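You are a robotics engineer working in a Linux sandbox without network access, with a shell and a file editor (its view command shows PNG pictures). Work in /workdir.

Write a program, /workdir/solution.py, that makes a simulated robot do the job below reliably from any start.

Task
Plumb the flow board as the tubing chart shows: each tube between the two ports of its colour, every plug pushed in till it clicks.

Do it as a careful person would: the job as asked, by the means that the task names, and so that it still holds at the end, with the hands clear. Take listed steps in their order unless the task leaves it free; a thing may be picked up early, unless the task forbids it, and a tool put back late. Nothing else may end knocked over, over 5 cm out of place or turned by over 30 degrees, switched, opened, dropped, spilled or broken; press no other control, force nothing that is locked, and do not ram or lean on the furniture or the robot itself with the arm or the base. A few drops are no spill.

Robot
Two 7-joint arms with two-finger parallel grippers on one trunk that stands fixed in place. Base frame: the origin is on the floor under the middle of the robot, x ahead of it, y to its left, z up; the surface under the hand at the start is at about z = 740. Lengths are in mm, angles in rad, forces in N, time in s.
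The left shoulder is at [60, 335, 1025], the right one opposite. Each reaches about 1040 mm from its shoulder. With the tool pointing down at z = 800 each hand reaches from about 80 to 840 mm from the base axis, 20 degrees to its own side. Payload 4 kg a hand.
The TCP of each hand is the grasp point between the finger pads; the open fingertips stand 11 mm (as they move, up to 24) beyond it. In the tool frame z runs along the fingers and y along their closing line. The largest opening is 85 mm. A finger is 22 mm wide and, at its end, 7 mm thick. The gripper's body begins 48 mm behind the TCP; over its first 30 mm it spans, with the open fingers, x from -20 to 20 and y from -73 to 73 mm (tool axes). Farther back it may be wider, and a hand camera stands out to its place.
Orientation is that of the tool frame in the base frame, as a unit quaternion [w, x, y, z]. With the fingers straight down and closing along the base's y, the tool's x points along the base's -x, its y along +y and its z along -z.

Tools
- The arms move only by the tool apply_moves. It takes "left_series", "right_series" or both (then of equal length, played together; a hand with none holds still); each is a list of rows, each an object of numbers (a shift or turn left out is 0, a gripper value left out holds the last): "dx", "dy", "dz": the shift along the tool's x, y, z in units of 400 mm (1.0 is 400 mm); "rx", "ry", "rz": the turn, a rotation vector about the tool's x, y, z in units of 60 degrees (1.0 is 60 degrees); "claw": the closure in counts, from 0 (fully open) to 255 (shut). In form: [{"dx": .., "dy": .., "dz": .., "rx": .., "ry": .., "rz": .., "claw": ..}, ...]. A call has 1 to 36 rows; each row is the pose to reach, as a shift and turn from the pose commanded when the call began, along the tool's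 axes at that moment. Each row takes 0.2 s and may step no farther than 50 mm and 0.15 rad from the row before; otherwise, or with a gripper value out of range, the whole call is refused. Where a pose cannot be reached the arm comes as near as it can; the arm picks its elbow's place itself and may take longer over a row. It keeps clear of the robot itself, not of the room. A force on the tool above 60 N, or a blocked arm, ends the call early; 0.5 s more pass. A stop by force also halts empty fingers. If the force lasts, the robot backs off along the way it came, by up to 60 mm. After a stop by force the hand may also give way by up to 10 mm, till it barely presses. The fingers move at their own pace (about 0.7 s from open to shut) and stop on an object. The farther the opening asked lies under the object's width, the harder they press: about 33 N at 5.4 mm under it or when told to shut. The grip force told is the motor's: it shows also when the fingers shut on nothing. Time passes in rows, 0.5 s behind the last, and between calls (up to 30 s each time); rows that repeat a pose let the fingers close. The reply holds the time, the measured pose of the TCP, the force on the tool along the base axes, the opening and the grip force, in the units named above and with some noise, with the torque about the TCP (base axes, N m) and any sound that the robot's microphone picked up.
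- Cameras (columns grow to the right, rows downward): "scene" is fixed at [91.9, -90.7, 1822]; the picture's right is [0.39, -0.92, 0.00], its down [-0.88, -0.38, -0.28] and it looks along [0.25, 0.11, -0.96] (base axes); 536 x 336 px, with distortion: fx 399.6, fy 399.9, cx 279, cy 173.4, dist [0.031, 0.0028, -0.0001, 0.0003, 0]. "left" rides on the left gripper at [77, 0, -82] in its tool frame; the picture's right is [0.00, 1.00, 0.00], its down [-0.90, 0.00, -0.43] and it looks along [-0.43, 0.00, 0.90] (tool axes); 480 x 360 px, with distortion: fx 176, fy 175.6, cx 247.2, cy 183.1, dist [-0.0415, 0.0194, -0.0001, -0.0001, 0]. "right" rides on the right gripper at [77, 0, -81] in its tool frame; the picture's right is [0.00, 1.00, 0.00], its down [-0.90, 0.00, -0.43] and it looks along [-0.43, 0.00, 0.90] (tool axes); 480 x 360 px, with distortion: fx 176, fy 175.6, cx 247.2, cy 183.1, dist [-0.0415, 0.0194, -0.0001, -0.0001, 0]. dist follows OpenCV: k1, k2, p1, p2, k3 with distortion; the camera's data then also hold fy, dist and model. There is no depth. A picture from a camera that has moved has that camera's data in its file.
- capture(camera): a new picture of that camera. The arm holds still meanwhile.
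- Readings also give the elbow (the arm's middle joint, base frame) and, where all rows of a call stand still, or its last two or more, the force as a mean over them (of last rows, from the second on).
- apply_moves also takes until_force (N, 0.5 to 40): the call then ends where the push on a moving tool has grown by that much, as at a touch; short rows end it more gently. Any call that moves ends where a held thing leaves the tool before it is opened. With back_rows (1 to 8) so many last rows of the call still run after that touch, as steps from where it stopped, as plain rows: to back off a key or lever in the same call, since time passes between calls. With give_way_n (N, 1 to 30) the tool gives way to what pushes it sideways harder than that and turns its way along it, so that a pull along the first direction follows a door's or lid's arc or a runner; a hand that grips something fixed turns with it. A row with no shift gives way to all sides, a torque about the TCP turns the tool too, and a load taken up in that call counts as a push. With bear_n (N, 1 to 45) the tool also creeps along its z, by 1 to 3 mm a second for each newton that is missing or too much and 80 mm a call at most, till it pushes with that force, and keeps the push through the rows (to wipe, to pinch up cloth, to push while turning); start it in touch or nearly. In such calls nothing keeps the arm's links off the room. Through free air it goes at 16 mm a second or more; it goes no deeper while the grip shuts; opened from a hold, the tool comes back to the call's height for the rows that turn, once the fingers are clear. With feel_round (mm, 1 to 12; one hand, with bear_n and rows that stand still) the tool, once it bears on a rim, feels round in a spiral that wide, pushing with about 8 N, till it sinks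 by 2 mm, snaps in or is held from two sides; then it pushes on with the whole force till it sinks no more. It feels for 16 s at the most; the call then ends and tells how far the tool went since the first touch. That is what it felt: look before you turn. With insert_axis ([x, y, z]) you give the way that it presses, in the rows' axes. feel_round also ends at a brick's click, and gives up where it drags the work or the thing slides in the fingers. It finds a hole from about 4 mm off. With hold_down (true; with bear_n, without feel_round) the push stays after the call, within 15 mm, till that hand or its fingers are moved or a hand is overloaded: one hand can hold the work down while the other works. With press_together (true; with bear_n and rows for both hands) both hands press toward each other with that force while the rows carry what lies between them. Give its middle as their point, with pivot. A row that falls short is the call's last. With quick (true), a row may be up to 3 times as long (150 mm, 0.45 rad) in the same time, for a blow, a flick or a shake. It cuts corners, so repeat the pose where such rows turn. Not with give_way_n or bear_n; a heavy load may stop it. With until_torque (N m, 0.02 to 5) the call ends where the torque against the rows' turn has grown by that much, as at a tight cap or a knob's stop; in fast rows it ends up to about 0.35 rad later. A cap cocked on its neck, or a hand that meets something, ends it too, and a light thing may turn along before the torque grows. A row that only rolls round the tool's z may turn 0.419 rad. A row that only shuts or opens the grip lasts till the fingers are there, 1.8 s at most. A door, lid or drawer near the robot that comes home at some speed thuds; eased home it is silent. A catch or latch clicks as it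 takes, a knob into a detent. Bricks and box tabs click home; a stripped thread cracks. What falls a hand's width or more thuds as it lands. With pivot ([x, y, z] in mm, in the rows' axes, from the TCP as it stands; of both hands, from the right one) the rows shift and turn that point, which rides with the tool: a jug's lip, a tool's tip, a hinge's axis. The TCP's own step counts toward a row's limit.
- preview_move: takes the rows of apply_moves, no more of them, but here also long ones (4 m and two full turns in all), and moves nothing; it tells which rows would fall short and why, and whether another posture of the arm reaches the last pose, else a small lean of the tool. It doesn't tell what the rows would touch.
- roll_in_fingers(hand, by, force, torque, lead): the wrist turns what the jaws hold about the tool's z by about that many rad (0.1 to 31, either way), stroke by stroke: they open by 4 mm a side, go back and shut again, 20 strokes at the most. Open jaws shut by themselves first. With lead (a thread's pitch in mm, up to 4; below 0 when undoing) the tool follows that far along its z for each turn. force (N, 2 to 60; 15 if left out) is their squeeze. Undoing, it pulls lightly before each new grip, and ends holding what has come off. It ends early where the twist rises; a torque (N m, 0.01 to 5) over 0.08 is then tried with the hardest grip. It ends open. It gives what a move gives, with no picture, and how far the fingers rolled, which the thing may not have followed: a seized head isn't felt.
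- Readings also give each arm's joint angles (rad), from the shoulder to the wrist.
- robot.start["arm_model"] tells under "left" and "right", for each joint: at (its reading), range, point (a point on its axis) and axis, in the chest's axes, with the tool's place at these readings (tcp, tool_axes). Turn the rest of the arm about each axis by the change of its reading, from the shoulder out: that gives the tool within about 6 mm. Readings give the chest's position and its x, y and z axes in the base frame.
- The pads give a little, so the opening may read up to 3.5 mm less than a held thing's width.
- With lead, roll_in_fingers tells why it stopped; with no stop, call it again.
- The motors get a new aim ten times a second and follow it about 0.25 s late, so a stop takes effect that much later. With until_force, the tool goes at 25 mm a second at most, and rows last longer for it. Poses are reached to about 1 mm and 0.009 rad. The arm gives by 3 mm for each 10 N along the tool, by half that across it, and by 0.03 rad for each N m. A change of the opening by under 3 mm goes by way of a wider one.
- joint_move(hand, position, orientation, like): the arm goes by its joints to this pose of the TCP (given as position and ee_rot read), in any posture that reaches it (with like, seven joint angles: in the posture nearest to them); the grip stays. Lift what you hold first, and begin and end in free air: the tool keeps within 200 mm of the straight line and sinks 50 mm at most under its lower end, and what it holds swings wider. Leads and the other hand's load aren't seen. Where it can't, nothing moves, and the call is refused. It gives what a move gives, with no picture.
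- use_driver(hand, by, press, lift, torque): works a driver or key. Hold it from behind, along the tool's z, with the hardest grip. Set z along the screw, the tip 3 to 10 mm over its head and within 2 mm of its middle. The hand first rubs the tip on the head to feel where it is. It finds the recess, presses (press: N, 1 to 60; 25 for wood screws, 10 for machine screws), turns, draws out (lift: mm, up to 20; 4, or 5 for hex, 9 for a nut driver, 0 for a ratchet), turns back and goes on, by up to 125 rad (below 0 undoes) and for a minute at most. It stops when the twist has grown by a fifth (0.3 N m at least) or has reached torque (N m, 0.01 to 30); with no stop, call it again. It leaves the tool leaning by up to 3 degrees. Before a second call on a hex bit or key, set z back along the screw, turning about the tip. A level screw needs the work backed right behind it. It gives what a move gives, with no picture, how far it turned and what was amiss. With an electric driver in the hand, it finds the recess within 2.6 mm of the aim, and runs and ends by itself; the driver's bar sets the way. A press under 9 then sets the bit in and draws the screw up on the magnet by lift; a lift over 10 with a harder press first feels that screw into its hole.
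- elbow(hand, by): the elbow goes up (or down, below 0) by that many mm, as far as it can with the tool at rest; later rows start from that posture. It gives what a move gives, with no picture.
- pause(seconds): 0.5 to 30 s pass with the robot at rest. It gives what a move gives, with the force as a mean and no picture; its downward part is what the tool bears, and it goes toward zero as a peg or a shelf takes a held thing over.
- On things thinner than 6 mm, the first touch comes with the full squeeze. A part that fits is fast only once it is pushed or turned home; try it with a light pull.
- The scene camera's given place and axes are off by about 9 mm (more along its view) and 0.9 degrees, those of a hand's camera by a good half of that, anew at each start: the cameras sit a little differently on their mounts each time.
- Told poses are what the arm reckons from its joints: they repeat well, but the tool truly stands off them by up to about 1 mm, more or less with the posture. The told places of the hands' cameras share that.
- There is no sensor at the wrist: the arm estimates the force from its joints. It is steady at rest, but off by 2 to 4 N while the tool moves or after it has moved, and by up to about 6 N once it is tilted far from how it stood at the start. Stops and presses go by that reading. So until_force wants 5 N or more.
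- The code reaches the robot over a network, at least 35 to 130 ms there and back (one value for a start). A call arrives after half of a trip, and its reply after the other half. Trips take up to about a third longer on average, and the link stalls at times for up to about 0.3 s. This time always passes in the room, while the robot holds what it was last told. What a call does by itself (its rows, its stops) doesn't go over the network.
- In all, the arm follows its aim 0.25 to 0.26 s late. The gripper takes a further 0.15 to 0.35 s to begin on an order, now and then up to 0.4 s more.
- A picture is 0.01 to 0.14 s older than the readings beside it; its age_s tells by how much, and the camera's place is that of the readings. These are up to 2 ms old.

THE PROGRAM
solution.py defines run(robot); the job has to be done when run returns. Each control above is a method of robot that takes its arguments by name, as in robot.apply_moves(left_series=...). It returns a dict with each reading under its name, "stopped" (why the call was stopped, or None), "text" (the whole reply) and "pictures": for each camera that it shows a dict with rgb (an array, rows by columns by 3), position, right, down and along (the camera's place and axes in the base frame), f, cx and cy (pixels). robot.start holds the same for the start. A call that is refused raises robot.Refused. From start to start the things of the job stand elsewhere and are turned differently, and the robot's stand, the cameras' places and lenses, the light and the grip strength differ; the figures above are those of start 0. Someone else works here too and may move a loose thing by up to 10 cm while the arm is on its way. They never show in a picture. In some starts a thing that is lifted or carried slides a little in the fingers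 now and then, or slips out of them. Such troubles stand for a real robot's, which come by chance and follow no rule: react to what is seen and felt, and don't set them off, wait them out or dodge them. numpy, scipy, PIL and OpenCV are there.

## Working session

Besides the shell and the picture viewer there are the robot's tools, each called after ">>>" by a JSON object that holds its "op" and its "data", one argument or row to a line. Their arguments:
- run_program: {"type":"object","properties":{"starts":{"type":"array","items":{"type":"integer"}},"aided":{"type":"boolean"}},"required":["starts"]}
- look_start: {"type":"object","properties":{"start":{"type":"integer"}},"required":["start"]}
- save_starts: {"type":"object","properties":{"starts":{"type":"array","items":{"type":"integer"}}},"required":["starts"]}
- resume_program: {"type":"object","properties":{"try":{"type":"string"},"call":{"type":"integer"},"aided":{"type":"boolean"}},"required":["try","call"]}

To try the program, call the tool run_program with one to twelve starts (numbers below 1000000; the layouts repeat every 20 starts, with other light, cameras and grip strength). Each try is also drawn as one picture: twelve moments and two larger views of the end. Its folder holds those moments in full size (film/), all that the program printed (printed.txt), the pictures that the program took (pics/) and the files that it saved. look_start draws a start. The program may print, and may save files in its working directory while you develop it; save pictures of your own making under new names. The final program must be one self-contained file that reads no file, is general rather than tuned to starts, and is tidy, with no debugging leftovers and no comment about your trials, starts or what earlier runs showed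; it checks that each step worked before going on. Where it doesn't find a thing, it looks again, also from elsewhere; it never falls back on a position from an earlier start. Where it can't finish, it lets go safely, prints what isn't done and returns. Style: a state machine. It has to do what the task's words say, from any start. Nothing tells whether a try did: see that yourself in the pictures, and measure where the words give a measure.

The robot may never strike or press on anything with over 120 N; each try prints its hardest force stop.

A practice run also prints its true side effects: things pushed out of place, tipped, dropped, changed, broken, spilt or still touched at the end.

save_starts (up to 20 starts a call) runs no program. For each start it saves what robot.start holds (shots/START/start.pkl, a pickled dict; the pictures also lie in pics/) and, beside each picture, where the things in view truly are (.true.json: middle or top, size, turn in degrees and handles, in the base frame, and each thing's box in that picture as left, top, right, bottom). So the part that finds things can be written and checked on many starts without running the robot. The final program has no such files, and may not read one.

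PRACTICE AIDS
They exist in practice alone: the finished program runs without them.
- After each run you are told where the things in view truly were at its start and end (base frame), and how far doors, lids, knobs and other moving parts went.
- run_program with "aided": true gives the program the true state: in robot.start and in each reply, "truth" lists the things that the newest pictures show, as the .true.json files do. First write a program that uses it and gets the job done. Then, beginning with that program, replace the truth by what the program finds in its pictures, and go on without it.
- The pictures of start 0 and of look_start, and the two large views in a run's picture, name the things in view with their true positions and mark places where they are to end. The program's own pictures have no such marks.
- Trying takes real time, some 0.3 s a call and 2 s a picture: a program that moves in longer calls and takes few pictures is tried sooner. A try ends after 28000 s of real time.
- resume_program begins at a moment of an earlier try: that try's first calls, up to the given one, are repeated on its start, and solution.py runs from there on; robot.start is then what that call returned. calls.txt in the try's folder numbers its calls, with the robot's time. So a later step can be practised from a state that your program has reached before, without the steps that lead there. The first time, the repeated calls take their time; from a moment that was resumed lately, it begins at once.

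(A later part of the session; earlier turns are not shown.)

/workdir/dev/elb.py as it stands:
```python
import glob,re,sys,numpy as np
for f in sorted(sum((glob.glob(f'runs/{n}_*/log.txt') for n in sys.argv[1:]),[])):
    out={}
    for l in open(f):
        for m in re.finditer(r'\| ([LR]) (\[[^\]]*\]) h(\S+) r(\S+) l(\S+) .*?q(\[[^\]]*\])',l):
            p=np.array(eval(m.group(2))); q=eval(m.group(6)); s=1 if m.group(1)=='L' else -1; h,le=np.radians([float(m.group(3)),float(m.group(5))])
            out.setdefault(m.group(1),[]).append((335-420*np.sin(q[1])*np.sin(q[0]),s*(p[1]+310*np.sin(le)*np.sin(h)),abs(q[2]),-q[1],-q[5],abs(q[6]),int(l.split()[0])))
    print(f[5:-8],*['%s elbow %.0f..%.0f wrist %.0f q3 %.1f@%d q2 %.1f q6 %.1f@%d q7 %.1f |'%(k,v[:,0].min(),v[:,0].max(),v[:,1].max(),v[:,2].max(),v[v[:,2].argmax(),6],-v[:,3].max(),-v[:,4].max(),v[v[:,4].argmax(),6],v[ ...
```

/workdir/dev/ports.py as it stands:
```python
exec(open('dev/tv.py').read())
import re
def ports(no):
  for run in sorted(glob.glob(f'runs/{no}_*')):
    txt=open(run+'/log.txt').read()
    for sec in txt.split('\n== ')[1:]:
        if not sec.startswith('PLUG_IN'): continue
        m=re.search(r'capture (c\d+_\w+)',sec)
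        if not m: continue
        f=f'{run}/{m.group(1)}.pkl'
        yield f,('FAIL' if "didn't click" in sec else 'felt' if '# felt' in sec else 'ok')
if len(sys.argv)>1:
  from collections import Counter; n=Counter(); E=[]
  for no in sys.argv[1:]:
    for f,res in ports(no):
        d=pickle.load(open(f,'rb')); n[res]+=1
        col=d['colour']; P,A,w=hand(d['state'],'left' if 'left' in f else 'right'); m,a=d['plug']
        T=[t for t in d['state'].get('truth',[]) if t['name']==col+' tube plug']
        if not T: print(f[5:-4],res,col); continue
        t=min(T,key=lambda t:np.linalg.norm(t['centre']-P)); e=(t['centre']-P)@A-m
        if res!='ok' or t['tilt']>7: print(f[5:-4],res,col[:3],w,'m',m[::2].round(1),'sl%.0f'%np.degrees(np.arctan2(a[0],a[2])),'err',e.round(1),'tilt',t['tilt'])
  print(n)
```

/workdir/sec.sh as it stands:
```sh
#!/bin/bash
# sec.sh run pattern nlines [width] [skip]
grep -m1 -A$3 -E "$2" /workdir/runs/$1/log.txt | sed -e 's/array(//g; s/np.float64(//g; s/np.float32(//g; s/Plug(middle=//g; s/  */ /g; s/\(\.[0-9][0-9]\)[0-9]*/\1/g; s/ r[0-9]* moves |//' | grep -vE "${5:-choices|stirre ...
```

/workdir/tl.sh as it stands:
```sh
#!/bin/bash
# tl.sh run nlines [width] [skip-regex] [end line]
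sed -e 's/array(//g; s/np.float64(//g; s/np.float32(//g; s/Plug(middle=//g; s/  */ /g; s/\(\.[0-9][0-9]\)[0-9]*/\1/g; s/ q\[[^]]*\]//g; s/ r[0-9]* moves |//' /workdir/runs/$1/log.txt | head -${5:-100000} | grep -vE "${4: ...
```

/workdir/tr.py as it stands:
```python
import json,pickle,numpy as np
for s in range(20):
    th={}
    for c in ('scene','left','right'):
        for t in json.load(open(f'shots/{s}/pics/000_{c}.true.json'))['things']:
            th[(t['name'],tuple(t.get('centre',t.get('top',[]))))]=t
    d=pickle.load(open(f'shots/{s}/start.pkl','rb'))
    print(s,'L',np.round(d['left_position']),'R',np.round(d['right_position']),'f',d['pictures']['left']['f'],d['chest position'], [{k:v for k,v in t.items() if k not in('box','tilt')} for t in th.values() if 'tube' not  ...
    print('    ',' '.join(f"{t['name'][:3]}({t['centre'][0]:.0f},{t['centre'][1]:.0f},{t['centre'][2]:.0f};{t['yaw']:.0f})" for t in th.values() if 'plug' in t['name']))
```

>>> {"op": "run_program", "data": {
  "starts": [14,28,29,30,31,36,37,38,39,45,52,54],
  "aided": true
}}

```text
start 14: the program ran to its end; ended at 560 s after 338 calls; force stops 0; side effects: none; picture: runs/026_start14/film.png
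truly, at the start (base frame, mm): red tube middle [329.0, -314.0, 742.0]; red tube plug middle [243.0, -271.0, 747.0], turned 83.0 degrees; red tube plug middle [235.0, -336.0, 747.0], turned 83.0 degrees; yellow tube middle [498.0, -268.0, 743.0]; yellow tube plug middle [491.0, -110.0, 747.0], turned -3.0 degrees; yellow tube plug middle [504.0, -426.0, 747.0], turned -89.0 degrees; blue tube middle [491.0, -329.0, 744.0]; blue tube plug middle [397.0, -304.0, 747.0], turned -92.0 degrees; blue tube plug middle [402.0, -370.0, 747.0], turned -72.0 degrees; green tube middle [425.0, 362.0, 743.0]; green tube plug middle [328.0, 365.0, 747.0], turned 106.0 degrees; green tube plug middle [348.0, 302.0, 747.0], turned 106.0 degrees; black tube middle [400.0, 224.0, 743.0]; black tube plug middle [306.0, 249.0, 747.0], turned 93.0 degrees; black tube plug middle [311.0, 183.0, 747.0], turned 93.0 degrees; tubing chart middle [646.0, -66.0, 873.0], turned -92.0 degrees
truly, at the end (base frame, mm): red tube middle [368.0, 64.0, 879.0]; red tube plug middle [394.0, 77.0, 795.0], turned 91.0 degrees; red tube plug middle [329.0, 16.0, 795.0], turned -72.0 degrees; yellow tube middle [342.0, -33.0, 806.0]; yellow tube plug middle [376.0, 14.0, 796.0], turned 100.0 degrees; yellow tube plug middle [374.0, -32.0, 795.0], turned -120.0 degrees; blue tube middle [391.0, -16.0, 808.0]; blue tube plug middle [328.0, -31.0, 795.0], turned 81.0 degrees; blue tube plug middle [420.0, -84.0, 795.0], turned -71.0 degrees; green tube middle [370.0, -212.0, 870.0]; green tube plug middle [343.0, -147.0, 795.0], turned 71.0 degrees; green tube plug middle [417.0, -209.0, 795.0], turned -95.0 degrees; black tube middle [308.0, -168.0, 877.0]; black tube plug middle [291.0, -101.0,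 795.0], turned 70.0 degrees; black tube plug middle [342.0, -192.0, 795.0], turned -95.0 degrees; flow board middle [360.0, -62.0, 762.0], turned -91.0 degrees
All tubes are plumbed as the chart shows.

start 28: the program ran to its end; ended at 549 s after 330 calls; force stops 0; side effects: none; picture: runs/026_start28/film.png
truly, at the start (base frame, mm): red tube middle [422.0, -266.0, 743.0]; red tube plug middle [336.0, -219.0, 747.0], turned 79.0 degrees; red tube plug middle [327.0, -284.0, 747.0], turned 78.0 degrees; yellow tube middle [490.0, -226.0, 744.0]; yellow tube plug middle [459.0, -71.0, 747.0], turned 9.0 degrees; yellow tube plug middle [522.0, -381.0, 747.0], turned -86.0 degrees; blue tube middle [502.0, -326.0, 743.0]; blue tube plug middle [413.0, -340.0, 747.0], turned 119.0 degrees; blue tube plug middle [423.0, -388.0, 747.0], turned 109.0 degrees; green tube middle [384.0, 368.0, 743.0]; green tube plug middle [314.0, 437.0, 747.0], turned 63.0 degrees; green tube plug middle [287.0, 377.0, 747.0], turned 63.0 degrees; black tube middle [343.0, 268.0, 743.0]; black tube plug middle [248.0, 291.0, 747.0], turned 94.0 degrees; black tube plug middle [255.0, 226.0, 747.0], turned 94.0 degrees; tubing chart middle [651.0, -28.0, 873.0], turned -80.0 degrees
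truly, at the end (base frame, mm): red tube middle [334.0, 133.0, 880.0]; red tube plug middle [365.0, 147.0, 795.0], turned 94.0 degrees; red tube plug middle [301.0, 84.0, 796.0], turned -70.0 degrees; yellow tube middle [316.0, 100.0, 820.0]; yellow tube plug middle [346.0, 84.0, 795.0], turned 63.0 degrees; yellow tube plug middle [346.0, 37.0, 795.0], turned -58.0 degrees; blue tube middle [315.0, 0.0, 800.0]; blue tube plug middle [392.0, -14.0, 795.0], turned -154.0 degrees; blue tube plug middle [300.0, 38.0, 795.0], turned 64.0 degrees; green tube middle [344.0, -143.0, 871.0]; green tube plug middle [316.0, -78.0, 795.0], turned 72.0 degrees; green tube plug middle [390.0, -140.0, 795.0], turned -98.0 degrees; black tube middle [285.0, -99.0, 878.0]; black tube plug middle [263.0, -32.0, 795.0], turned 72.0 degrees; black tube plug middle [315.0, -123.0, 795.0], turned -89.0 degrees; tubing chart middle [651.0, -28.0, 873.0], turned -80.0 degrees
All tubes are plumbed as the chart shows.

start 29: the program ran to its end; ended at 583 s after 353 calls; force stops 0; side effects: none; picture: runs/026_start29/film.png
truly, at the start (base frame, mm): red tube middle [476.0, -229.0, 743.0]; red tube plug middle [379.0, -243.0, 747.0], turned 117.0 degrees; red tube plug middle [411.0, -304.0, 747.0], turned -152.0 degrees; yellow tube middle [568.0, -289.0, 743.0]; yellow tube plug middle [525.0, -139.0, 747.0], turned 27.0 degrees; yellow tube plug middle [576.0, -445.0, 747.0], turned -5.0 degrees; blue tube middle [418.0, -320.0, 743.0]; blue tube plug middle [323.0, -345.0, 747.0], turned 122.0 degrees; blue tube plug middle [360.0, -399.0, 747.0], turned 122.0 degrees; green tube middle [493.0, 259.0, 744.0]; green tube plug middle [411.0, 311.0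, 747.0], turned 76.0 degrees; green tube plug middle [396.0, 246.0, 747.0], turned 84.0 degrees; black tube middle [418.0, 246.0, 743.0]; black tube plug middle [333.0, 295.0, 747.0], turned 78.0 degrees; black tube plug middle [321.0, 230.0, 747.0], turned 78.0 degrees; flow board middle [371.0, 4.0, 762.0], turned -94.0 degrees
truly, at the end (base frame, mm): red tube middle [398.0, 102.0, 873.0]; red tube plug middle [410.0, 142.0, 795.0], turned 88.0 degrees; red tube plug middle [343.0, 83.0, 796.0], turned -71.0 degrees; yellow tube middle [354.0, 31.0, 818.0]; yellow tube plug middle [386.0, 34.0, 795.0], turned -101.0 degrees; yellow tube plug middle [389.0, 79.0, 795.0], turned 106.0 degrees; blue tube middle [413.0, 48.0, 811.0]; blue tube plug middle [340.0, 37.0, 795.0], turned 92.0 degrees; blue tube plug middle [430.0, -20.0, 795.0], turned -71.0 degrees; green tube middle [415.0, -86.0, 808.0]; green tube plug middle [351.0, -80.0, 795.0], turned 16.0 degrees; green tube plug middle [422.0, -145.0, 795.0], turned -86.0 degrees; black tube middle [315.0, -100.0, 877.0]; black tube plug middle [301.0, -32.0, 795.0], turned 71.0 degrees; black tube plug middle [348.0, -125.0, 795.0], turned -95.0 degrees; flow board middle [371.0, 4.0, 762.0], turned -94.0 degrees
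All tubes are plumbed as the chart shows.

start 30: the program ran to its end; ended at 582 s after 355 calls; force stops 0; side effects: none; picture: runs/026_start30/film.png
truly, at the start (base frame, mm): red tube middle [480.0, -329.0, 743.0]; red tube plug middle [415.0, -256.0, 747.0], turned 59.0 degrees; red tube plug middle [383.0, -314.0, 747.0], turned 59.0 degrees; yellow tube middle [592.0, -266.0, 743.0]; yellow tube plug middle [580.0, -108.0, 747.0], turned 1.0 degrees; yellow tube plug middle [604.0, -423.0, 747.0], turned -179.0 degrees; blue tube middle [579.0, -497.0, 743.0]; blue tube plug middle [517.0, -421.0, 747.0], turned 57.0 degrees; blue tube plug middle [483.0, -478.0, 747.0], turned 57.0 degrees; green tube middle [502.0, 318.0, 743.0]; green tube plug middle [429.0, 383.0, 747.0], turned 66.0 degrees; green tube plug middle [404.0, 322.0, 747.0], turned 66.0 degrees; black tube middle [437.0, 220.0, 743.0]; black tube plug middle [350.0, 264.0, 747.0], turned 81.0 degrees; black tube plug middle [341.0, 199.0, 747.0], turned 81.0 degrees; flow board middle [443.0, -43.0, 762.0], turned -93.0 degrees
truly, at the end (base frame, mm): red tube middle [478.0, 42.0, 857.0]; red tube plug middle [481.0, 95.0, 795.0], turned 89.0 degrees; red tube plug middle [414.0, 36.0, 796.0], turned -70.0 degrees; yellow tube middle [422.0, 45.0, 820.0]; yellow tube plug middle [460.0, 33.0, 795.0], turned 74.0 degrees; yellow tube plug middle [457.0, -13.0, 796.0], turned -70.0 degrees; blue tube middle [479.0, -8.0, 799.0]; blue tube plug middle [411.0, -11.0, 795.0], turned 88.0 degrees; blue tube plug middle [502.0, -66.0, 795.0], turned -16.0 degrees; green tube middle [451.0, -189.0, 874.0]; green tube plug middle [423.0, -127.0, 796.0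], turned 71.0 degrees; green tube plug middle [494.0, -191.0, 795.0], turned -92.0 degrees; black tube middle [391.0, -146.0, 878.0]; black tube plug middle [372.0, -78.0, 796.0], turned 73.0 degrees; black tube plug middle [420.0, -172.0, 795.0], turned -92.0 degrees; flow board middle [443.0, -43.0, 762.0], turned -93.0 degrees
plug_in (red): the plug didn't click in the port 'injector 1'
All tubes are plumbed as the chart shows.

start 31: the program ran to its end; ended at 548 s after 327 calls; force stops 0; side effects: none; picture: runs/026_start31/film.png
truly, at the start (base frame, mm): red tube middle [403.0, -228.0, 743.0]; red tube plug middle [307.0, -206.0, 747.0], turned 95.0 degrees; red tube plug middle [316.0, -272.0, 747.0], turned 95.0 degrees; yellow tube middle [512.0, -303.0, 743.0]; yellow tube plug middle [511.0, -145.0, 747.0], turned -3.0 degrees; yellow tube plug middle [506.0, -460.0, 747.0], turned -8.0 degrees; blue tube middle [432.0, -382.0, 743.0]; blue tube plug middle [336.0, -359.0, 747.0], turned 95.0 degrees; blue tube plug middle [345.0, -425.0, 747.0], turned 93.0 degrees; green tube middle [456.0, 338.0, 743.0]; green tube plug middle [373.0, 389.0, 747.0], turned 76.0 degrees; green tube plug middle [359.0, 324.0, 747.0], turned 76.0 degrees; black tube middle [379.0, 225.0, 743.0]; black tube plug middle [291.0, 267.0, 747.0], turned 83.0 degrees; black tube plug middle [284.0, 201.0, 747.0], turned 83.0 degrees; flow board middle [365.0, -4.0, 762.0], turned -88.0 degrees
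truly, at the end (base frame, mm): red tube middle [363.0, 121.0, 880.0]; red tube plug middle [391.0, 137.0, 795.0], turned 91.0 degrees; red tube plug middle [330.0, 72.0, 795.0], turned -70.0 degrees; yellow tube middle [345.0, 90.0, 821.0]; yellow tube plug middle [376.0, 73.0, 795.0], turned 43.0 degrees; yellow tube plug middle [378.0, 27.0, 795.0], turned -46.0 degrees; blue tube middle [401.0, 39.0, 806.0]; blue tube plug middle [331.0, 26.0, 795.0], turned 87.0 degrees; blue tube plug middle [426.0, -22.0, 795.0], turned -71.0 degrees; green tube middle [382.0, -152.0, 871.0]; green tube plug middle [353.0, -90.0, 795.0], turned 71.0 degrees; green tube plug middle [429.0, -147.0, 795.0], turned -95.0 degrees; black tube middle [318.0, -114.0, 877.0]; black tube plug middle [298.0, -46.0, 795.0], turned 73.0 degrees; black tube plug middle [354.0, -135.0, 795.0], turned -94.0 degrees; flow board middle [365.0, -4.0, 762.0], turned -88.0 degrees
All tubes are plumbed as the chart shows.

start 36: the program ran to its end; ended at 784 s after 459 calls; force stops 0; side effects: none; picture: runs/026_start36/film.png
truly, at the start (base frame, mm): red tube middle [517.0, -343.0, 743.0]; red tube plug middle [420.0, -350.0, 747.0], turned 111.0 degrees; red tube plug middle [446.0, -410.0, 747.0], turned 111.0 degrees; yellow tube middle [620.0, -378.0, 743.0]; yellow tube plug middle [593.0, -223.0, 747.0], turned 7.0 degrees; yellow tube plug middle [648.0, -534.0, 747.0], turned -173.0 degrees; blue tube middle [481.0, -487.0, 743.0]; blue tube plug middle [383.0, -482.0, 747.0], turned 105.0 degrees; blue tube plug middle [402.0, -546.0, 747.0], turned 105.0 degrees; green tube middle [508.0, 294.0, 743.0]; green tube plug middle [411.0, 284.0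, 747.0], turned 113.0 degrees; green tube plug middle [439.0, 224.0, 747.0], turned 113.0 degrees; black tube middle [444.0, 95.0, 743.0]; black tube plug middle [387.0, 174.0, 747.0], turned 52.0 degrees; black tube plug middle [350.0, 120.0, 747.0], turned 57.0 degrees; flow board middle [455.0, -110.0, 763.0], turned -93.0 degrees
truly, at the end (base frame, mm): red tube middle [478.0, 15.0, 814.0]; red tube plug middle [491.0, 28.0, 795.0], turned 78.0 degrees; red tube plug middle [426.0, -32.0, 795.0], turned 35.0 degrees; yellow tube middle [429.0, -24.0, 824.0]; yellow tube plug middle [471.0, -34.0, 796.0], turned 76.0 degrees; yellow tube plug middle [469.0, -80.0, 796.0], turned -68.0 degrees; blue tube middle [495.0, -65.0, 811.0]; blue tube plug middle [423.0, -78.0, 795.0], turned 96.0 degrees; blue tube plug middle [514.0, -133.0, 796.0], turned -72.0 degrees; green tube middle [466.0, -255.0, 874.0]; green tube plug middle [436.0, -194.0, 795.0], turned 70.0 degrees; green tube plug middle [509.0, -258.0, 795.0], turned -89.0 degrees; black tube middle [375.0, -219.0, 804.0]; black tube plug middle [434.0, -240.0, 795.0], turned -47.0 degrees; black tube plug middle [385.0, -148.0, 795.0], turned 162.0 degrees; flow board middle [455.0, -110.0, 762.0], turned -92.0 degrees
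plug_in (black): the plug didn't click in the port 'waste'
plug_in (black): the plug didn't click in the port 'waste'
catch (black): the hanging plug isn't to be seen
All tubes are plumbed as the chart shows.

start 37: the program ran to its end; ended at 534 s after 320 calls; force stops 0; side effects: none; picture: runs/026_start37/film.png
truly, at the start (base frame, mm): red tube middle [495.0, -171.0, 744.0]; red tube plug middle [398.0, -163.0, 747.0], turned 105.0 degrees; red tube plug middle [415.0, -227.0, 747.0], turned 105.0 degrees; yellow tube middle [517.0, -213.0, 743.0]; yellow tube plug middle [521.0, -55.0, 747.0], turned 81.0 degrees; yellow tube plug middle [513.0, -371.0, 747.0], turned 176.0 degrees; blue tube middle [398.0, -337.0, 743.0]; blue tube plug middle [301.0, -329.0, 747.0], turned 103.0 degrees; blue tube plug middle [318.0, -392.0, 747.0], turned 103.0 degrees; green tube middle [472.0, 435.0, 743.0]; green tube plug middle [375.0, 449.0, 747.0], turned 99.0 degrees; green tube plug middle [388.0, 385.0, 747.0], turned 99.0 degrees; black tube middle [529.0, 323.0, 743.0]; black tube plug middle [433.0, 343.0, 747.0], turned 96.0 degrees; black tube plug middle [442.0, 278.0, 747.0], turned 96.0 degrees; flow board middle [391.0, 49.0, 762.0], turned -88.0 degrees
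truly, at the end (base frame, mm): red tube middle [418.0, 173.0, 813.0]; red tube plug middle [354.0, 126.0, 796.0], turned 109.0 degrees; red tube plug middle [414.0, 190.0, 796.0], turned -156.0 degrees; yellow tube middle [373.0, 140.0, 812.0]; yellow tube plug middle [400.0, 127.0, 796.0], turned 117.0 degrees; yellow tube plug middle [402.0, 81.0, 795.0], turned -115.0 degrees; blue tube middle [374.0, 14.0, 831.0]; blue tube plug middle [452.0, 32.0, 795.0], turned -71.0 degrees; blue tube plug middle [356.0, 79.0, 795.0], turned 47.0 degrees; green tube middle [411.0, -97.0, 872.0]; green tube plug middle [379.0, -36.0, 795.0], turned 71.0 degrees; green tube plug middle [457.0, -93.0, 795.0], turned -91.0 degrees; black tube middle [347.0, -59.0, 877.0]; black tube plug middle [324.0, 7.0, 795.0], turned 69.0 degrees; black tube plug middle [381.0, -81.0, 795.0], turned -88.0 degrees; tubing chart middle [709.0, -76.0, 873.0], turned -79.0 degrees
All tubes are plumbed as the chart shows.

start 38: the program ran to its end; ended at 734 s after 431 calls; force stops 0; side effects: none; picture: runs/026_start38/film.png
truly, at the start (base frame, mm): red tube middle [495.0, -244.0, 745.0]; red tube plug middle [399.0, -225.0, 747.0], turned 98.0 degrees; red tube plug middle [409.0, -290.0, 747.0], turned 100.0 degrees; yellow tube middle [523.0, -237.0, 743.0]; yellow tube plug middle [538.0, -80.0, 747.0], turned -8.0 degrees; yellow tube plug middle [507.0, -394.0, 747.0], turned -6.0 degrees; blue tube middle [454.0, -367.0, 742.0]; blue tube plug middle [362.0, -339.0, 747.0], turned 94.0 degrees; blue tube plug middle [369.0, -405.0, 747.0], turned 95.0 degrees; green tube middle [417.0, 403.0, 743.0]; green tube plug middle [323.0, 430.0, 747.0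], turned 91.0 degrees; green tube plug middle [327.0, 364.0, 747.0], turned 91.0 degrees; black tube middle [484.0, 310.0, 743.0]; black tube plug middle [391.0, 280.0, 747.0], turned 125.0 degrees; black tube plug middle [431.0, 228.0, 747.0], turned 126.0 degrees; flow board middle [390.0, 3.0, 762.0], turned -92.0 degrees
truly, at the end (base frame, mm): red tube middle [425.0, 101.0, 807.0]; red tube plug middle [424.0, 143.0, 795.0], turned 87.0 degrees; red tube plug middle [359.0, 81.0, 795.0], turned -13.0 degrees; yellow tube middle [356.0, 53.0, 812.0]; yellow tube plug middle [405.0, 81.0, 797.0], turned 69.0 degrees; yellow tube plug middle [404.0, 34.0, 795.0], turned -69.0 degrees; blue tube middle [429.0, 39.0, 804.0]; blue tube plug middle [358.0, 35.0, 795.0], turned 65.0 degrees; blue tube plug middle [449.0, -19.0, 795.0], turned -71.0 degrees; green tube middle [402.0, -141.0, 874.0]; green tube plug middle [373.0, -81.0, 795.0], turned 70.0 degrees; green tube plug middle [446.0, -143.0, 795.0], turned -93.0 degrees; black tube middle [352.0, -94.0, 878.0]; black tube plug middle [321.0, -35.0, 795.0], turned 71.0 degrees; black tube plug middle [372.0, -126.0, 795.0], turned -75.0 degrees; flow board middle [390.0, 3.0, 762.0], turned -92.0 degrees
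plug_in (yellow): the plug didn't click in the port 'injector 3'
plug_in (yellow): the plug didn't click in the port 'injector 3'
plug_in (yellow): the plug didn't click in the port 'injector 2'
All tubes are plumbed as the chart shows.

start 39: the program ran to its end; ended at 538 s after 329 calls; force stops 0; side effects: none; picture: runs/026_start39/film.png
truly, at the start (base frame, mm): red tube middle [458.0, -204.0, 743.0]; red tube plug middle [365.0, -174.0, 747.0], turned 90.0 degrees; red tube plug middle [367.0, -240.0, 747.0], turned 90.0 degrees; yellow tube middle [604.0, -213.0, 743.0]; yellow tube plug middle [585.0, -56.0, 747.0], turned 4.0 degrees; yellow tube plug middle [623.0, -370.0, 747.0], turned -177.0 degrees; blue tube middle [543.0, -341.0, 743.0]; blue tube plug middle [456.0, -296.0, 747.0], turned 80.0 degrees; blue tube plug middle [448.0, -361.0, 747.0], turned 80.0 degrees; green tube middle [562.0, 393.0, 743.0]; green tube plug middle [496.0, 465.0, 747.0], turned 60.0 degrees; green tube plug middle [465.0, 407.0, 747.0], turned 60.0 degrees; black tube middle [450.0, 306.0, 743.0]; black tube plug middle [360.0, 344.0, 747.0], turned 85.0 degrees; black tube plug middle [357.0, 278.0, 747.0], turned 85.0 degrees; flow board middle [458.0, 51.0, 762.0], turned -89.0 degrees
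truly, at the end (base frame, mm): red tube middle [489.0, 139.0, 856.0]; red tube plug middle [486.0, 191.0, 795.0], turned 84.0 degrees; red tube plug middle [424.0, 128.0, 795.0], turned -70.0 degrees; yellow tube middle [457.0, 64.0, 850.0]; yellow tube plug middle [470.0, 128.0, 795.0], turned 54.0 degrees; yellow tube plug middle [470.0, 82.0, 795.0], turned -53.0 degrees; blue tube middle [495.0, 97.0, 810.0]; blue tube plug middle [424.0, 81.0, 795.0], turned 93.0 degrees; blue tube plug middle [518.0, 31.0, 795.0], turned -71.0 degrees; green tube middle [452.0, -103.0, 857.0]; green tube plug middle [519.0, -94.0, 795.0], turned -51.0 degrees; green tube plug middle [444.0, -35.0, 795.0], turned 71.0 degrees; black tube middle [395.0, -69.0, 865.0]; black tube plug middle [390.0, 10.0, 795.0], turned 71.0 degrees; black tube plug middle [444.0, -80.0, 795.0], turned -86.0 degrees; tubing chart middle [748.0, -77.0, 873.0], turned -101.0 degrees
All tubes are plumbed as the chart shows.

start 45: the program ran to its end; ended at 608 s after 363 calls; force stops 0; side effects: none; picture: runs/026_start45/film.png
truly, at the start (base frame, mm): red tube middle [510.0, -291.0, 743.0]; red tube plug middle [439.0, -224.0, 747.0], turned 64.0 degrees; red tube plug middle [413.0, -284.0, 747.0], turned 65.0 degrees; yellow tube middle [635.0, -298.0, 744.0]; yellow tube plug middle [648.0, -140.0, 747.0], turned -8.0 degrees; yellow tube plug middle [624.0, -455.0, 747.0], turned -107.0 degrees; blue tube middle [634.0, -349.0, 743.0]; blue tube plug middle [538.0, -320.0, 747.0], turned 92.0 degrees; blue tube plug middle [546.0, -391.0, 747.0], turned 93.0 degrees; green tube middle [563.0, 444.0, 743.0]; green tube plug middle [466.0, 430.0, 747.0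], turned 116.0 degrees; green tube plug middle [497.0, 372.0, 747.0], turned 116.0 degrees; black tube middle [615.0, 306.0, 743.0]; black tube plug middle [517.0, 297.0, 747.0], turned 113.0 degrees; black tube plug middle [545.0, 237.0, 747.0], turned 113.0 degrees; flow board middle [486.0, 8.0, 762.0], turned -87.0 degrees
truly, at the end (base frame, mm): red tube middle [486.0, 127.0, 880.0]; red tube plug middle [509.0, 150.0, 795.0], turned 88.0 degrees; red tube plug middle [449.0, 84.0, 795.0], turned -71.0 degrees; yellow tube middle [464.0, 102.0, 820.0]; yellow tube plug middle [495.0, 86.0, 795.0], turned 60.0 degrees; yellow tube plug middle [497.0, 40.0, 795.0], turned -54.0 degrees; blue tube middle [518.0, 45.0, 801.0]; blue tube plug middle [451.0, 38.0, 795.0], turned 89.0 degrees; blue tube plug middle [547.0, -9.0, 795.0], turned -14.0 degrees; green tube middle [479.0, -146.0, 816.0]; green tube plug middle [552.0, -134.0, 795.0], turned -55.0 degrees; green tube plug middle [474.0, -77.0, 795.0], turned 70.0 degrees; black tube middle [477.0, -62.0, 801.0]; black tube plug middle [419.0, -35.0, 795.0], turned 15.0 degrees; black tube plug middle [477.0, -122.0, 795.0], turned -89.0 degrees; flow board middle [486.0, 8.0, 762.0], turned -87.0 degrees
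All tubes are plumbed as the chart shows.

start 52: the program ran to its end; ended at 541 s after 330 calls; force stops 0; side effects: none; picture: runs/026_start52/film.png
truly, at the start (base frame, mm): red tube middle [535.0, -188.0, 743.0]; red tube plug middle [437.0, -179.0, 747.0], turned 103.0 degrees; red tube plug middle [454.0, -243.0, 747.0], turned 103.0 degrees; yellow tube middle [579.0, -250.0, 743.0]; yellow tube plug middle [627.0, -100.0, 747.0], turned -21.0 degrees; yellow tube plug middle [532.0, -401.0, 747.0], turned 156.0 degrees; blue tube middle [637.0, -306.0, 745.0]; blue tube plug middle [550.0, -267.0, 747.0], turned 84.0 degrees; blue tube plug middle [541.0, -321.0, 748.0], turned 169.0 degrees; green tube middle [640.0, 383.0, 743.0]; green tube plug middle [572.0, 453.0, 747.0], turned 62.0 degrees; green tube plug middle [543.0, 394.0, 747.0], turned 62.0 degrees; black tube middle [520.0, 263.0, 743.0]; black tube plug middle [448.0, 330.0, 747.0], turned 64.0 degrees; black tube plug middle [422.0, 269.0, 747.0], turned 65.0 degrees; flow board middle [479.0, 36.0, 762.0], turned -87.0 degrees
truly, at the end (base frame, mm): red tube middle [473.0, 165.0, 880.0]; red tube plug middle [502.0, 178.0, 795.0], turned 92.0 degrees; red tube plug middle [443.0, 112.0, 796.0], turned -71.0 degrees; yellow tube middle [458.0, 129.0, 822.0]; yellow tube plug middle [488.0, 114.0, 795.0], turned 73.0 degrees; yellow tube plug middle [491.0, 68.0, 796.0], turned -70.0 degrees; blue tube middle [463.0, 28.0, 800.0]; blue tube plug middle [540.0, 19.0, 795.0], turned -142.0 degrees; blue tube plug middle [445.0, 65.0, 795.0], turned 55.0 degrees; green tube middle [475.0, -120.0, 848.0]; green tube plug middle [547.0, -106.0,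 795.0], turned -51.0 degrees; green tube plug middle [469.0, -49.0, 795.0], turned 70.0 degrees; black tube middle [413.0, -89.0, 856.0]; black tube plug middle [413.0, -7.0, 795.0], turned 71.0 degrees; black tube plug middle [471.0, -95.0, 795.0], turned -96.0 degrees; flow board middle [479.0, 36.0, 762.0], turned -87.0 degrees
All tubes are plumbed as the chart shows.

start 54: the program ran to its end; ended at 550 s after 317 calls; force stops 0; side effects: none; picture: runs/026_start54/film.png
truly, at the start (base frame, mm): red tube middle [329.0, -314.0, 742.0]; red tube plug middle [243.0, -271.0, 747.0], turned 83.0 degrees; red tube plug middle [235.0, -336.0, 747.0], turned 83.0 degrees; yellow tube middle [498.0, -268.0, 743.0]; yellow tube plug middle [491.0, -110.0, 747.0], turned -3.0 degrees; yellow tube plug middle [504.0, -426.0, 747.0], turned -89.0 degrees; blue tube middle [491.0, -329.0, 744.0]; blue tube plug middle [397.0, -304.0, 747.0], turned -92.0 degrees; blue tube plug middle [402.0, -370.0, 747.0], turned -72.0 degrees; green tube middle [425.0, 362.0, 743.0]; green tube plug middle [328.0, 365.0, 747.0], turned 106.0 degrees; green tube plug middle [348.0, 302.0, 747.0], turned 106.0 degrees; black tube middle [400.0, 224.0, 743.0]; black tube plug middle [306.0, 249.0, 747.0], turned 93.0 degrees; black tube plug middle [311.0, 183.0, 747.0], turned 93.0 degrees; tubing chart middle [646.0, -66.0, 873.0], turned -92.0 degrees
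truly, at the end (base frame, mm): red tube middle [369.0, 62.0, 880.0]; red tube plug middle [394.0, 77.0, 795.0], turned 83.0 degrees; red tube plug middle [329.0, 15.0, 796.0], turned -71.0 degrees; yellow tube middle [331.0, 1.0, 820.0]; yellow tube plug middle [375.0, 14.0, 795.0], turned 101.0 degrees; yellow tube plug middle [374.0, -32.0, 795.0], turned -136.0 degrees; blue tube middle [398.0, -21.0, 808.0]; blue tube plug middle [328.0, -31.0, 796.0], turned 85.0 degrees; blue tube plug middle [420.0, -84.0, 795.0], turned -69.0 degrees; green tube middle [371.0, -210.0, 872.0]; green tube plug middle [343.0, -147.0, 795.0], turned 70.0 degrees; green tube plug middle [417.0, -209.0, 796.0], turned -93.0 degrees; black tube middle [315.0, -165.0, 878.0]; black tube plug middle [291.0, -100.0, 795.0], turned 71.0 degrees; black tube plug middle [342.0, -192.0, 795.0], turned -85.0 degrees; flow board middle [360.0, -62.0, 762.0], turned -91.0 degrees
All tubes are plumbed as the chart shows.
```

```bash
cd /workdir && grep -l "hardest press" runs/026_*/log.txt; python dev/elb.py 026 | cut -c1-220; ./sec.sh 024_start22 "== PLUG_IN black" 22 200; grep -n "== PLUG_IN yellow" runs/026_start38/log.txt | tail -1
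```

```text
026_start14 L elbow 99..327 wrist 445 q3 0.9@44 q2 0.1 q6 0.4@15 q7 2.8 | R elbow 205..405 wrist 505 q3 1.2@4 q2 -0.2 q6 0.5@28 q7 2.8 |
026_start28 L elbow 141..352 wrist 444 q3 0.9@50 q2 0.1 q6 0.4@15 q7 2.6 | R elbow 124..488 wrist 431 q3 1.5@4 q2 0.1 q6 0.4@29 q7 2.8 |
026_start29 L elbow 177..355 wrist 434 q3 0.6@4 q2 0.1 q6 0.4@99 q7 2.8 | R elbow 177..505 wrist 438 q3 1.5@4 q2 0.1 q6 0.5@28 q7 2.8 |
026_start30 L elbow 123..318 wrist 399 q3 0.8@98 q2 0.2 q6 0.6@15 q7 2.9 | R elbow 83..415 wrist 503 q3 1.1@4 q2 0.1 q6 0.6@28 q7 2.9 |
026_start31 L elbow 124..375 wrist 434 q3 0.7@49 q2 0.1 q6 0.4@15 q7 2.8 | R elbow 124..395 wrist 459 q3 1.0@4 q2 0.1 q6 0.4@28 q7 2.8 |
026_start36 L elbow 54..319 wrist 395 q3 1.0@207 q2 0.1 q6 0.4@151 q7 2.9 | R elbow 147..547 wrist 620 q3 1.2@4 q2 0.2 q6 -0.2@377 q7 2.5 |
026_start37 L elbow 191..359 wrist 497 q3 0.8@97 q2 0.1 q6 0.5@15 q7 2.9 | R elbow 42..446 wrist 398 q3 0.8@201 q2 0.1 q6 0.5@28 q7 2.8 |
026_start38 L elbow 119..359 wrist 448 q3 1.3@43 q2 0.1 q6 0.5@15 q7 2.9 | R elbow 6..469 wrist 441 q3 1.3@4 q2 0.1 q6 0.1@220 q7 2.8 |
026_start39 L elbow 177..360 wrist 485 q3 0.8@97 q2 0.2 q6 0.5@33 q7 2.8 | R elbow 123..432 wrist 395 q3 1.2@4 q2 0.1 q6 0.6@28 q7 2.9 |
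026_start45 L elbow 141..339 wrist 493 q3 0.9@116 q2 0.1 q6 0.5@33 q7 3.1 | R elbow 141..432 wrist 449 q3 1.0@4 q2 0.1 q6 0.7@28 q7 2.9 |
026_start52 L elbow 177..367 wrist 470 q3 0.9@97 q2 0.2 q6 0.5@33 q7 2.8 | R elbow 74..449 wrist 402 q3 1.3@4 q2 0.1 q6 0.7@28 q7 2.8 |
026_start54 L elbow 99..327 wrist 446 q3 0.9@44 q2 0.1 q6 0.4@15 q7 2.8 | R elbow 205..684 wrist 501 q3 1.0@208 q2 0.1 q6 -0.1@210 q7 2.8 |
== PLUG_IN black after call 64
65 t123.0 L [421.9, -12.0, 1033.2] h71 r0 l40 F[1, 2, -2] w13.6 g37 q[0.7, 0.4, 0.5, 1.6, -0.9, 1.4, -1.1] | R [419.0, -190.8, 970.6] h-71 r-0 l40 F[-1, 0, 1] w13.6 g37 q[-0.1, 0.4, -0.0, 1.8, -0.6, 1
66 t126.5 L [421.4, -17.9, 897.6] h70 r-0 l41 F[-1, 1, -4] w13.6 g37 q[0.6, 0.7, 0.4, 1.8, -1.1, 1.2, -0.8] | R [418.1, -203.8, 847.0] h-70 r-0 l40 F[-1, -1, 1] w13.6 g36 q[-0.2, 0.7, -0.1, 1.9, -0.7,
67 t126.5 r140 capture c067_right
68 t128.4 R [418.6, -204.7, 825.6] h-70 r0 l40 F[1, 0, 0] w13.6 g37 q[-0.2, 0.7, -0.1, 1.9, -0.7, 1.0, -0.6] {'until_force': 12} 
69 t129.5 R [418.7, -204.7, 825.8] h-70 r0 l40 F[0, 0, 0] w13.6 g36 q[-0.2, 0.7, -0.1, 1.9, -0.7, 1.0, -0.6] {'until_force': 12} 
 # above [0.39 0.03 3.44]
70 t130.5 R [418.4, -204.4, 821.8] h-70 r0 l40 F[0, -1, 1] w13.6 g37 q[-0.2, 0.7, -0.1, 1.9, -0.7, 1.0, -0.5] 
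 # press [ 0.05 0.27 -0.57] -0.5 [-0.4 -0.8 1.1]
71 t131.5 R [418.3, -204.6, 819.7] h-70 r0 l40 F[0, 0, 4] w13.6 g37 q[-0.2, 0.7, -0.1, 1.9, -0.7, 1.0, -0.5] 
 # press [-0.07 0.17 -2.65] 0.90 [ 0.1 -0.4 4.1]
72 t132.6 R [418.3, -204.7, 817.2] h-70 r0 l40 F[0, -1, 8] w13.6 g37 q[-0.2, 0.7, -0.1, 1.9, -0.7, 1.0, -0.5] 
 # press [-0.13 0.13 -5.13] 1.90 [-0.2 -1.1 8.1]
73 t133.6 R [418.1, -204.5, 813.9] h-70 r0 l40 F[0, -1, 9] w13.6 g37 q[-0.2, 0.8, -0.1, 1.9, -0.7, 1.0, -0.5] ['heard: snap']
 # press [-0.33 0.33 -8.43] 2.10 [-0.4 -1.2 8.9]
 # pushed [-0.33 0.33 -8.43] 1
74 t134.4 R [418.1, -204.5, 813.8] h-70 r0 l40 F[0, -1, 6] w13.6 g37 q[-0.2, 0.8, -0.1, 1.9, -0.7, 1.0, -0.5] 
75 t136.1 R [418.1, -204.4, 813.8] h-70 r0 l40 F[0, -1, 0] w30.4 g0 q[-0.2, 0.8, -0.1, 1.9, -0.7, 1.0, -0.5] 
76 t138.2 R [440.2, -305.0, 968.8] h-70 r0 l40 F[1, 0, 0] w30.4 g0 q[-0.3, 0.5, 0.0, 1.6, -0.5, 1.5, -0.7] 
== PLUG_IN black after call 76
77 t142.1 L [374.3, -85.0, 848.8] h70 r0 l42 F[-2, 2, -4] w13.6 g37 q[0.7, 0.7, 0.3, 1.9, -1.3, 1.0, -0.7] 
78 t142.1 r156 capture c078_left
551:== PLUG_IN yellow after call 331
```

```bash
cd /workdir && n=$(grep -n "== PLUG_IN yellow" runs/026_start38/log.txt | tail -1 | cut -d: -f1); ./tl.sh 026_start38 26 200 "choices|capture|stirred|pause" $((n+26)); grep -h "# loops" runs/026_*/log.txt | sort | uniq -c | sort -rn | head -30; grep -h "# follow" runs/026_*/log.txt | awk '{print $(NF-1), $NF}' | sort -k2 -n | tail -3; grep -c SEEK runs/026_*/log.txt
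```

```text
331 t576.4 R [428.7, -279.5, 1069.1] h0 r-0 l0 F[0, 0, 2] w29.6 g0 
== PLUG_IN yellow after call 331
332 t579.5 L [409.5, 90.1, 848.9] h70 r-0 l40 F[0, 5, 0] w13.6 g26 
 # rings {'pump': [-0.15, -0.26, 0. ]), 'injector 1': [-0.52, -0.56, 0. ])}
334 t584.1 L [408.7, 89.9, 832.9] h70 r-0 l40 F[1, -1, -2] w13.6 g25 {'until_force': 12} 
335 t585.3 L [409.7, 90.4, 826.7] h70 r-0 l40 F[0, 3, -3] w13.6 g26 {'until_force': 12} 
336 t586.2 L [408.9, 90.0, 827.7] h70 r1 l41 F[1, 2, -4] w13.6 g26 {'until_force': 12} 
 # above [-0.61 0.05 3.48]
337 t587.2 L [408.8, 89.9, 824.0] h70 r1 l41 F[3, 1, 0] w13.6 g26 
 # press [-0.71 -0.05 -0.22] -0.20 [ 3. 1.3 -0.3]
338 t588.1 L [409.0, 90.0, 821.8] h70 r1 l41 F[0, 2, 0] w13.6 g26 
 # press [-0.51 0.05 -2.42] 1.09 [-0.4 2.2 -0.2]
339 t589.1 L [408.9, 90.0, 819.5] h70 r1 l41 F[0, 4, 4] w13.6 g26 
 # press [-0.67 -0.01 -4.7 ] 2.29 [-0.2 4.1 3.6]
340 t590.1 L [409.0, 90.1, 817.1] h70 r0 l41 F[0, 4, 10] w13.6 g26 
 # press [-0.34 0.05 -7.11] 3.39 [0. 4. 9.6]
341 t591.1 L [409.0, 90.2, 816.1] h70 r0 l41 F[0, 5, 15] w13.6 g26 
 # press [-0.23 0.03 -8.09] 5.89 [-0.3 4.8 15.1]
342 t592.1 L [408.6, 90.5, 815.4] h70 r-0 l41 F[-2, 7, 22] w13.6 g26 
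 # press [-0.68 0.08 -8.73] 8.69 [-1.6 6.7 22. ]
 # pushed [-0.68 0.08 -8.73] 0
343 t592.8 L [408.6, 90.2, 815.7] h70 r0 l41 F[-1, 6, 4] w13.6 g26 
 # 176.0
345 t593.6 L [409.4, 89.0, 825.2] h70 r0 l40 F[1, 5, -5] w13.6 g26 
346 t604.9 L [407.9, 92.0, 814.9] h69 r-3 l43 F[3, 3, -2] w13.6 g26 {'bear_n': 12, 'feel_round': 9} ['the left tool went since the first touch: [-0.9, 2.3, -4.6]', 'stopped in row 4 (left hand): it sa
 # felt [-0.58 -0.22 -8.78]
     40    # loops [0, 0, 0, 0, 0, 0, 0, 0, 0]
      1    # loops [2, 0, 0, 26, 54, 71, 68, 61, 51]
      1    # loops [0, 0, 0, 9, 14, 18, 23, 26, 26]
      1    # loops [0, 0, 0, 9, 14, 18, 23, 26, 25]
      1    # loops [0, 0, 0, 5, 18, 25, 29, 29, 27]
      1    # loops [0, 0, 0, 3, 17, 27, 31, 31, 32]
      1    # loops [0, 0, 0, 2, 15, 21, 25, 26, 23]
      1    # loops [0, 0, 0, 16, 37, 58, 62, 65, 64]
      1    # loops [0, 0, 0, 13, 25, 32, 37, 37, 35]
      1    # loops [0, 0, 0, 13, 25, 30, 32, 34, 32]
      1    # loops [0, 0, 0, 10, 32, 54, 58, 61, 60]
      1    # loops [0, 0, 0, 0, 2, 23, 28, 31, 31]
      1    # loops [0, 0, 0, 0, 0, 6, 9, 10, 8]
      1    # loops [0, 0, 0, 0, 0, 5, 8, 9, 7]
      1    # loops [0, 0, 0, 0, 0, 2, 4, 4, 3]
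      1    # loops [0, 0, 0, 0, 0, 0, 4, 5, 4]
      1    # loops [0, 0, 0, 0, 0, 0, 3, 4, 3]
      1    # loops [0, 0, 0, 0, 0, 0, 1, 2, 1]
      1    # loops [0, 0, 0, 0, 0, 0, 0, 8, 19]
      1    # loops [0, 0, 0, 0, 0, 0, 0, 0, 8]
      1    # loops [0, 0, 0, 0, 0, 0, 0, 0, 13]
0.7234562314784023 6.472787373036255
0.7153691300551854 6.727959173744675
0.692576377525677 7.0504807364878275
runs/026_start14/log.txt:0
runs/026_start28/log.txt:0
runs/026_start29/log.txt:0
runs/026_start30/log.txt:0
runs/026_start31/log.txt:0
runs/026_start36/log.txt:0
runs/026_start37/log.txt:1
runs/026_start38/log.txt:0
runs/026_start39/log.txt:0
runs/026_start45/log.txt:0
runs/026_start52/log.txt:0
runs/026_start54/log.txt:0
```

```bash
cd /workdir && sed -n '574,620p' runs/026_start38/log.txt | sed -e 's/ q\[[^]]*\]//g' | grep -vE "capture|choices" | cut -c1-330 | head -40; cat dev/tr.py; python dev/ports.py 026 | tail -30 | cut -c1-200
```

```text
   # 176.0
345 t593.6 r1124 moves | L [409.4, 89.0, 825.2] h70 r0 l40 F[1, 5, -5] w13.6 g26  
346 t604.9 r1142 moves | L [407.9, 92.0, 814.9] h69 r-3 l43 F[3, 3, -2] w13.6 g26 {'bear_n': 12, 'feel_round': 9} ['the left tool went since the first touch: [-0.9, 2.3, -4.6]', 'stopped in row 4 (left hand): it sank and bears again, or is held from two sides; the commanded pose is now the measured one']
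   # felt [-0.58 -0.22 -8.78]
347 t605.9 r1143 moves | L [407.9, 92.1, 814.9] h68 r-3 l43 F[2, 4, 4] w13.6 g26  
   # press [-0.67 -0.3  -8.72] 3.5 [1.7 4.3 4.2]
348 t606.8 r1144 moves | L [408.0, 92.2, 814.5] h68 r-3 l44 F[-1, 5, 13] w13.6 g26  
   # press [-0.59 -0.29 -9.08] 6.600000000000023 [-1.3  5.3 12.8]
349 t607.8 r1145 moves | L [408.1, 92.4, 814.3] h68 r-3 l44 F[-1, 7, 21] w13.6 g26  ['heard: snap']
   # press [-0.47 -0.31 -9.22] 9.899999999999977 [-1.2  7.2 21. ]
   # pushed [-0.47 -0.31 -9.22] 1
350 t608.5 r1146 moves | L [408.2, 92.3, 814.7] h68 r-2 l43 F[1, 1, 0] w13.6 g26  
351 t609.7 r1148 moves | L [408.2, 92.2, 813.6] h68 r-2 l43 F[1, 1, 0] w29.6 g0  
352 t611.8 r1149 moves | L [430.0, 197.0, 966.2] h68 r-3 l43 F[1, 4, -2] w29.6 g0  
== CHOOSE_TUBE yellow after call 352
== PICK_UP red after call 352
353 t614.8 r1150 moves | L [430.6, 288.4, 1070.0] h0 r0 l0 F[-1, 2, -3] w29.6 g0 | R [429.7, -280.3, 1070.4] h-0 r-0 l0 F[-1, 0, 0] w29.6 g0  
354 t616.4 r1151 moves | L [430.5, 288.3, 1070.7] h0 r-0 l-0 F[0, 2, -4] w84.8 g0 | R [429.0, -280.0, 1069.4] h0 r0 l0 F[-1, 0, 2] w85.2 g0  
   # follow [389.42   2.39 740.  ] -91.47260445320303 0.6463528586752588 1.831391030287716
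357 t621.5 r1156 moves | R [408.2, -289.2, 916.0] h-70 r0 l-0 F[-1, -1, 3] w60.4 g0  
359 t621.5 r1159 preview_move | R [408.2, -289.2, 916.0] h-70 r0 l-0 F[-1, -1, 3] w60.4 g0  ['every row is in reach']
   # loops [0, 0, 0, 3, 17, 27, 31, 31, 32]
360 t627.1 r1161 moves | R [410.4, -288.7, 821.2] h9 r0 l0 F[-1, -1, 0] w60.4 g0  
   # fit Plug(middle=array([ 408.77, -289.79,  746.58]), axis=array([-0.99, -0.16,  0.01]), score=np.float64(0.9779057266090733)) (-1, 0) 0
   # propped Plug(middle=array([ 408.82, -289.79,  746.57]), axis=array([-0.99, -0.16, -0.01]), score=np.float64(0.9788836708323874))
362 t629.4 r1163 moves | R [411.3, -290.0, 796.4] h9 r-0 l-0 F[1, 0, 0] w23.2 g0  
363 t631.2 r1164 moves | R [410.3, -289.8, 765.5] h9 r0 l0 F[1, -1, 1] w23.2 g0 {'until_force': 10} 
364 t632.3 r1164 moves | R [410.5, -289.8, 765.4] h9 r-0 l-0 F[1, -1, 1] w13.6 g25  
   # held Plug(middle=array([-1.74, -0.  , 18.32]), axis=array([-1.  ,  0.  , -0.01]), score=0.0) False
365 t636.5 r1169 moves | R [458.5, -280.8, 1086.9] h10 r0 l0 F[-1, -1, 0] w13.6 g25  
   # 176.0
== CATCH red after call 366
367 t641.5 r1174 moves | R [409.9, -112.5, 1275.4] h90 r0 l-25 F[0, -2, 0] w13.6 g26  
368 t642.2 r1176 moves | R [409.9, -108.4, 1275.2] h90 r-0 l-25 F[0, -3, 0] w13.6 g26  
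369 t645.8 r1179 moves | L [454.4, 15.8, 1017.4] h55 r0 l40 F[2, 3, -3] w84.8 g0  
371 t647.1 r1181 pause {'seconds': 0.7} 
exec(open('dev/tv.py').read())
run,col,a,b=sys.argv[1],sys.argv[2],int(sys.argv[3]),int(sys.argv[4]); last=None
for f in sorted(glob.glob(f'runs/{run}/c*.pkl')):
    n=int(f.split('/c')[1][:3])
    if a<=n<=b:
        d=pickle.load(open(f,'rb')); s=' '.join('%s t%d y%d'%(np.array(t['centre'],int),t['tilt'],t['yaw']) for t in d['state']['truth'] if t['name']==col+' tube plug')
        if s!=last: print(n,d['step'],d['state']['time'],s)
        last=s
026_start14/c189_left felt blu 14.0 m [ 3.9 20.7] sl40 err [ 0.7 -0.4 -0. ] tilt 3
026_start14/c263_left felt yel 14.0 m [ 3.1 20.4] sl38 err [ 0.3  0.4 -0.3] tilt 0
026_start28/c192_right felt blu 14.0 m [ 4.1 21.3] sl38 err [ 2.  -0.7 -1. ] tilt 3
026_start30/c303_right FAIL red 13.5 m [-1.7 24.7] sl42 err [-0.9  1.2 -0.1] tilt 1
026_start36/c076_left FAIL bla 13.6 m [-1.6 24.4] sl43 err [-5.   0.2 -1.7] tilt 40
026_start36/c099_left FAIL bla 13.6 m [-1.6 24.4] sl43 err [-5.   0.1 -2.5] tilt 54
026_start36/c183_left felt bla 13.6 m [ 3.9 20.3] sl41 err [-0.2  0.4 -0.4] tilt 3
026_start36/c338_right felt yel 13.6 m [-1.1 24.7] sl42 err [-1.  -0.6  2.3] tilt 1
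026_start36/c352_left felt yel 13.9 m [ 4.5 19.2] sl41 err [ 1.6  0.1 -2. ] tilt 4
026_start37/c234_left felt yel 13.5 m [ 4.3 20.5] sl40 err [ 2.   0.1 -2.1] tilt 1
026_start37/c298_left felt red 13.5 m [ 4.1 20.7] sl41 err [ 1.2 -0.1  0.7] tilt 4
026_start38/c077_right felt bla 14.0 m [ 3.9 19.2] sl40 err [-0.5  1.2  0.2] tilt 1
026_start38/c188_right felt blu 14.0 m [-1.1 24.7] sl42 err [-1.9  0.8 -0. ] tilt 1
026_start38/c242_right FAIL yel 13.6 m [-2.1 25.2] sl41 err [-1.7  0.5  4.7] tilt 1
026_start38/c260_right FAIL yel 13.6 m [-2.1 25.2] sl41 err [-10.2   1.5  -6.2] tilt 7
026_start38/c311_left FAIL yel 13.6 m [ 4.2 20.7] sl40 err [0.4 0.8 0.3] tilt 1
026_start38/c333_left felt yel 13.6 m [ 4.2 20.7] sl40 err [-0.1  0.2  0.6] tilt 1
026_start45/c165_left felt gre 13.6 m [-2.2 24.6] sl42 err [0.7 0.4 1.7] tilt 0
Counter({'ok': 110, 'felt': 12, 'FAIL': 6})
```

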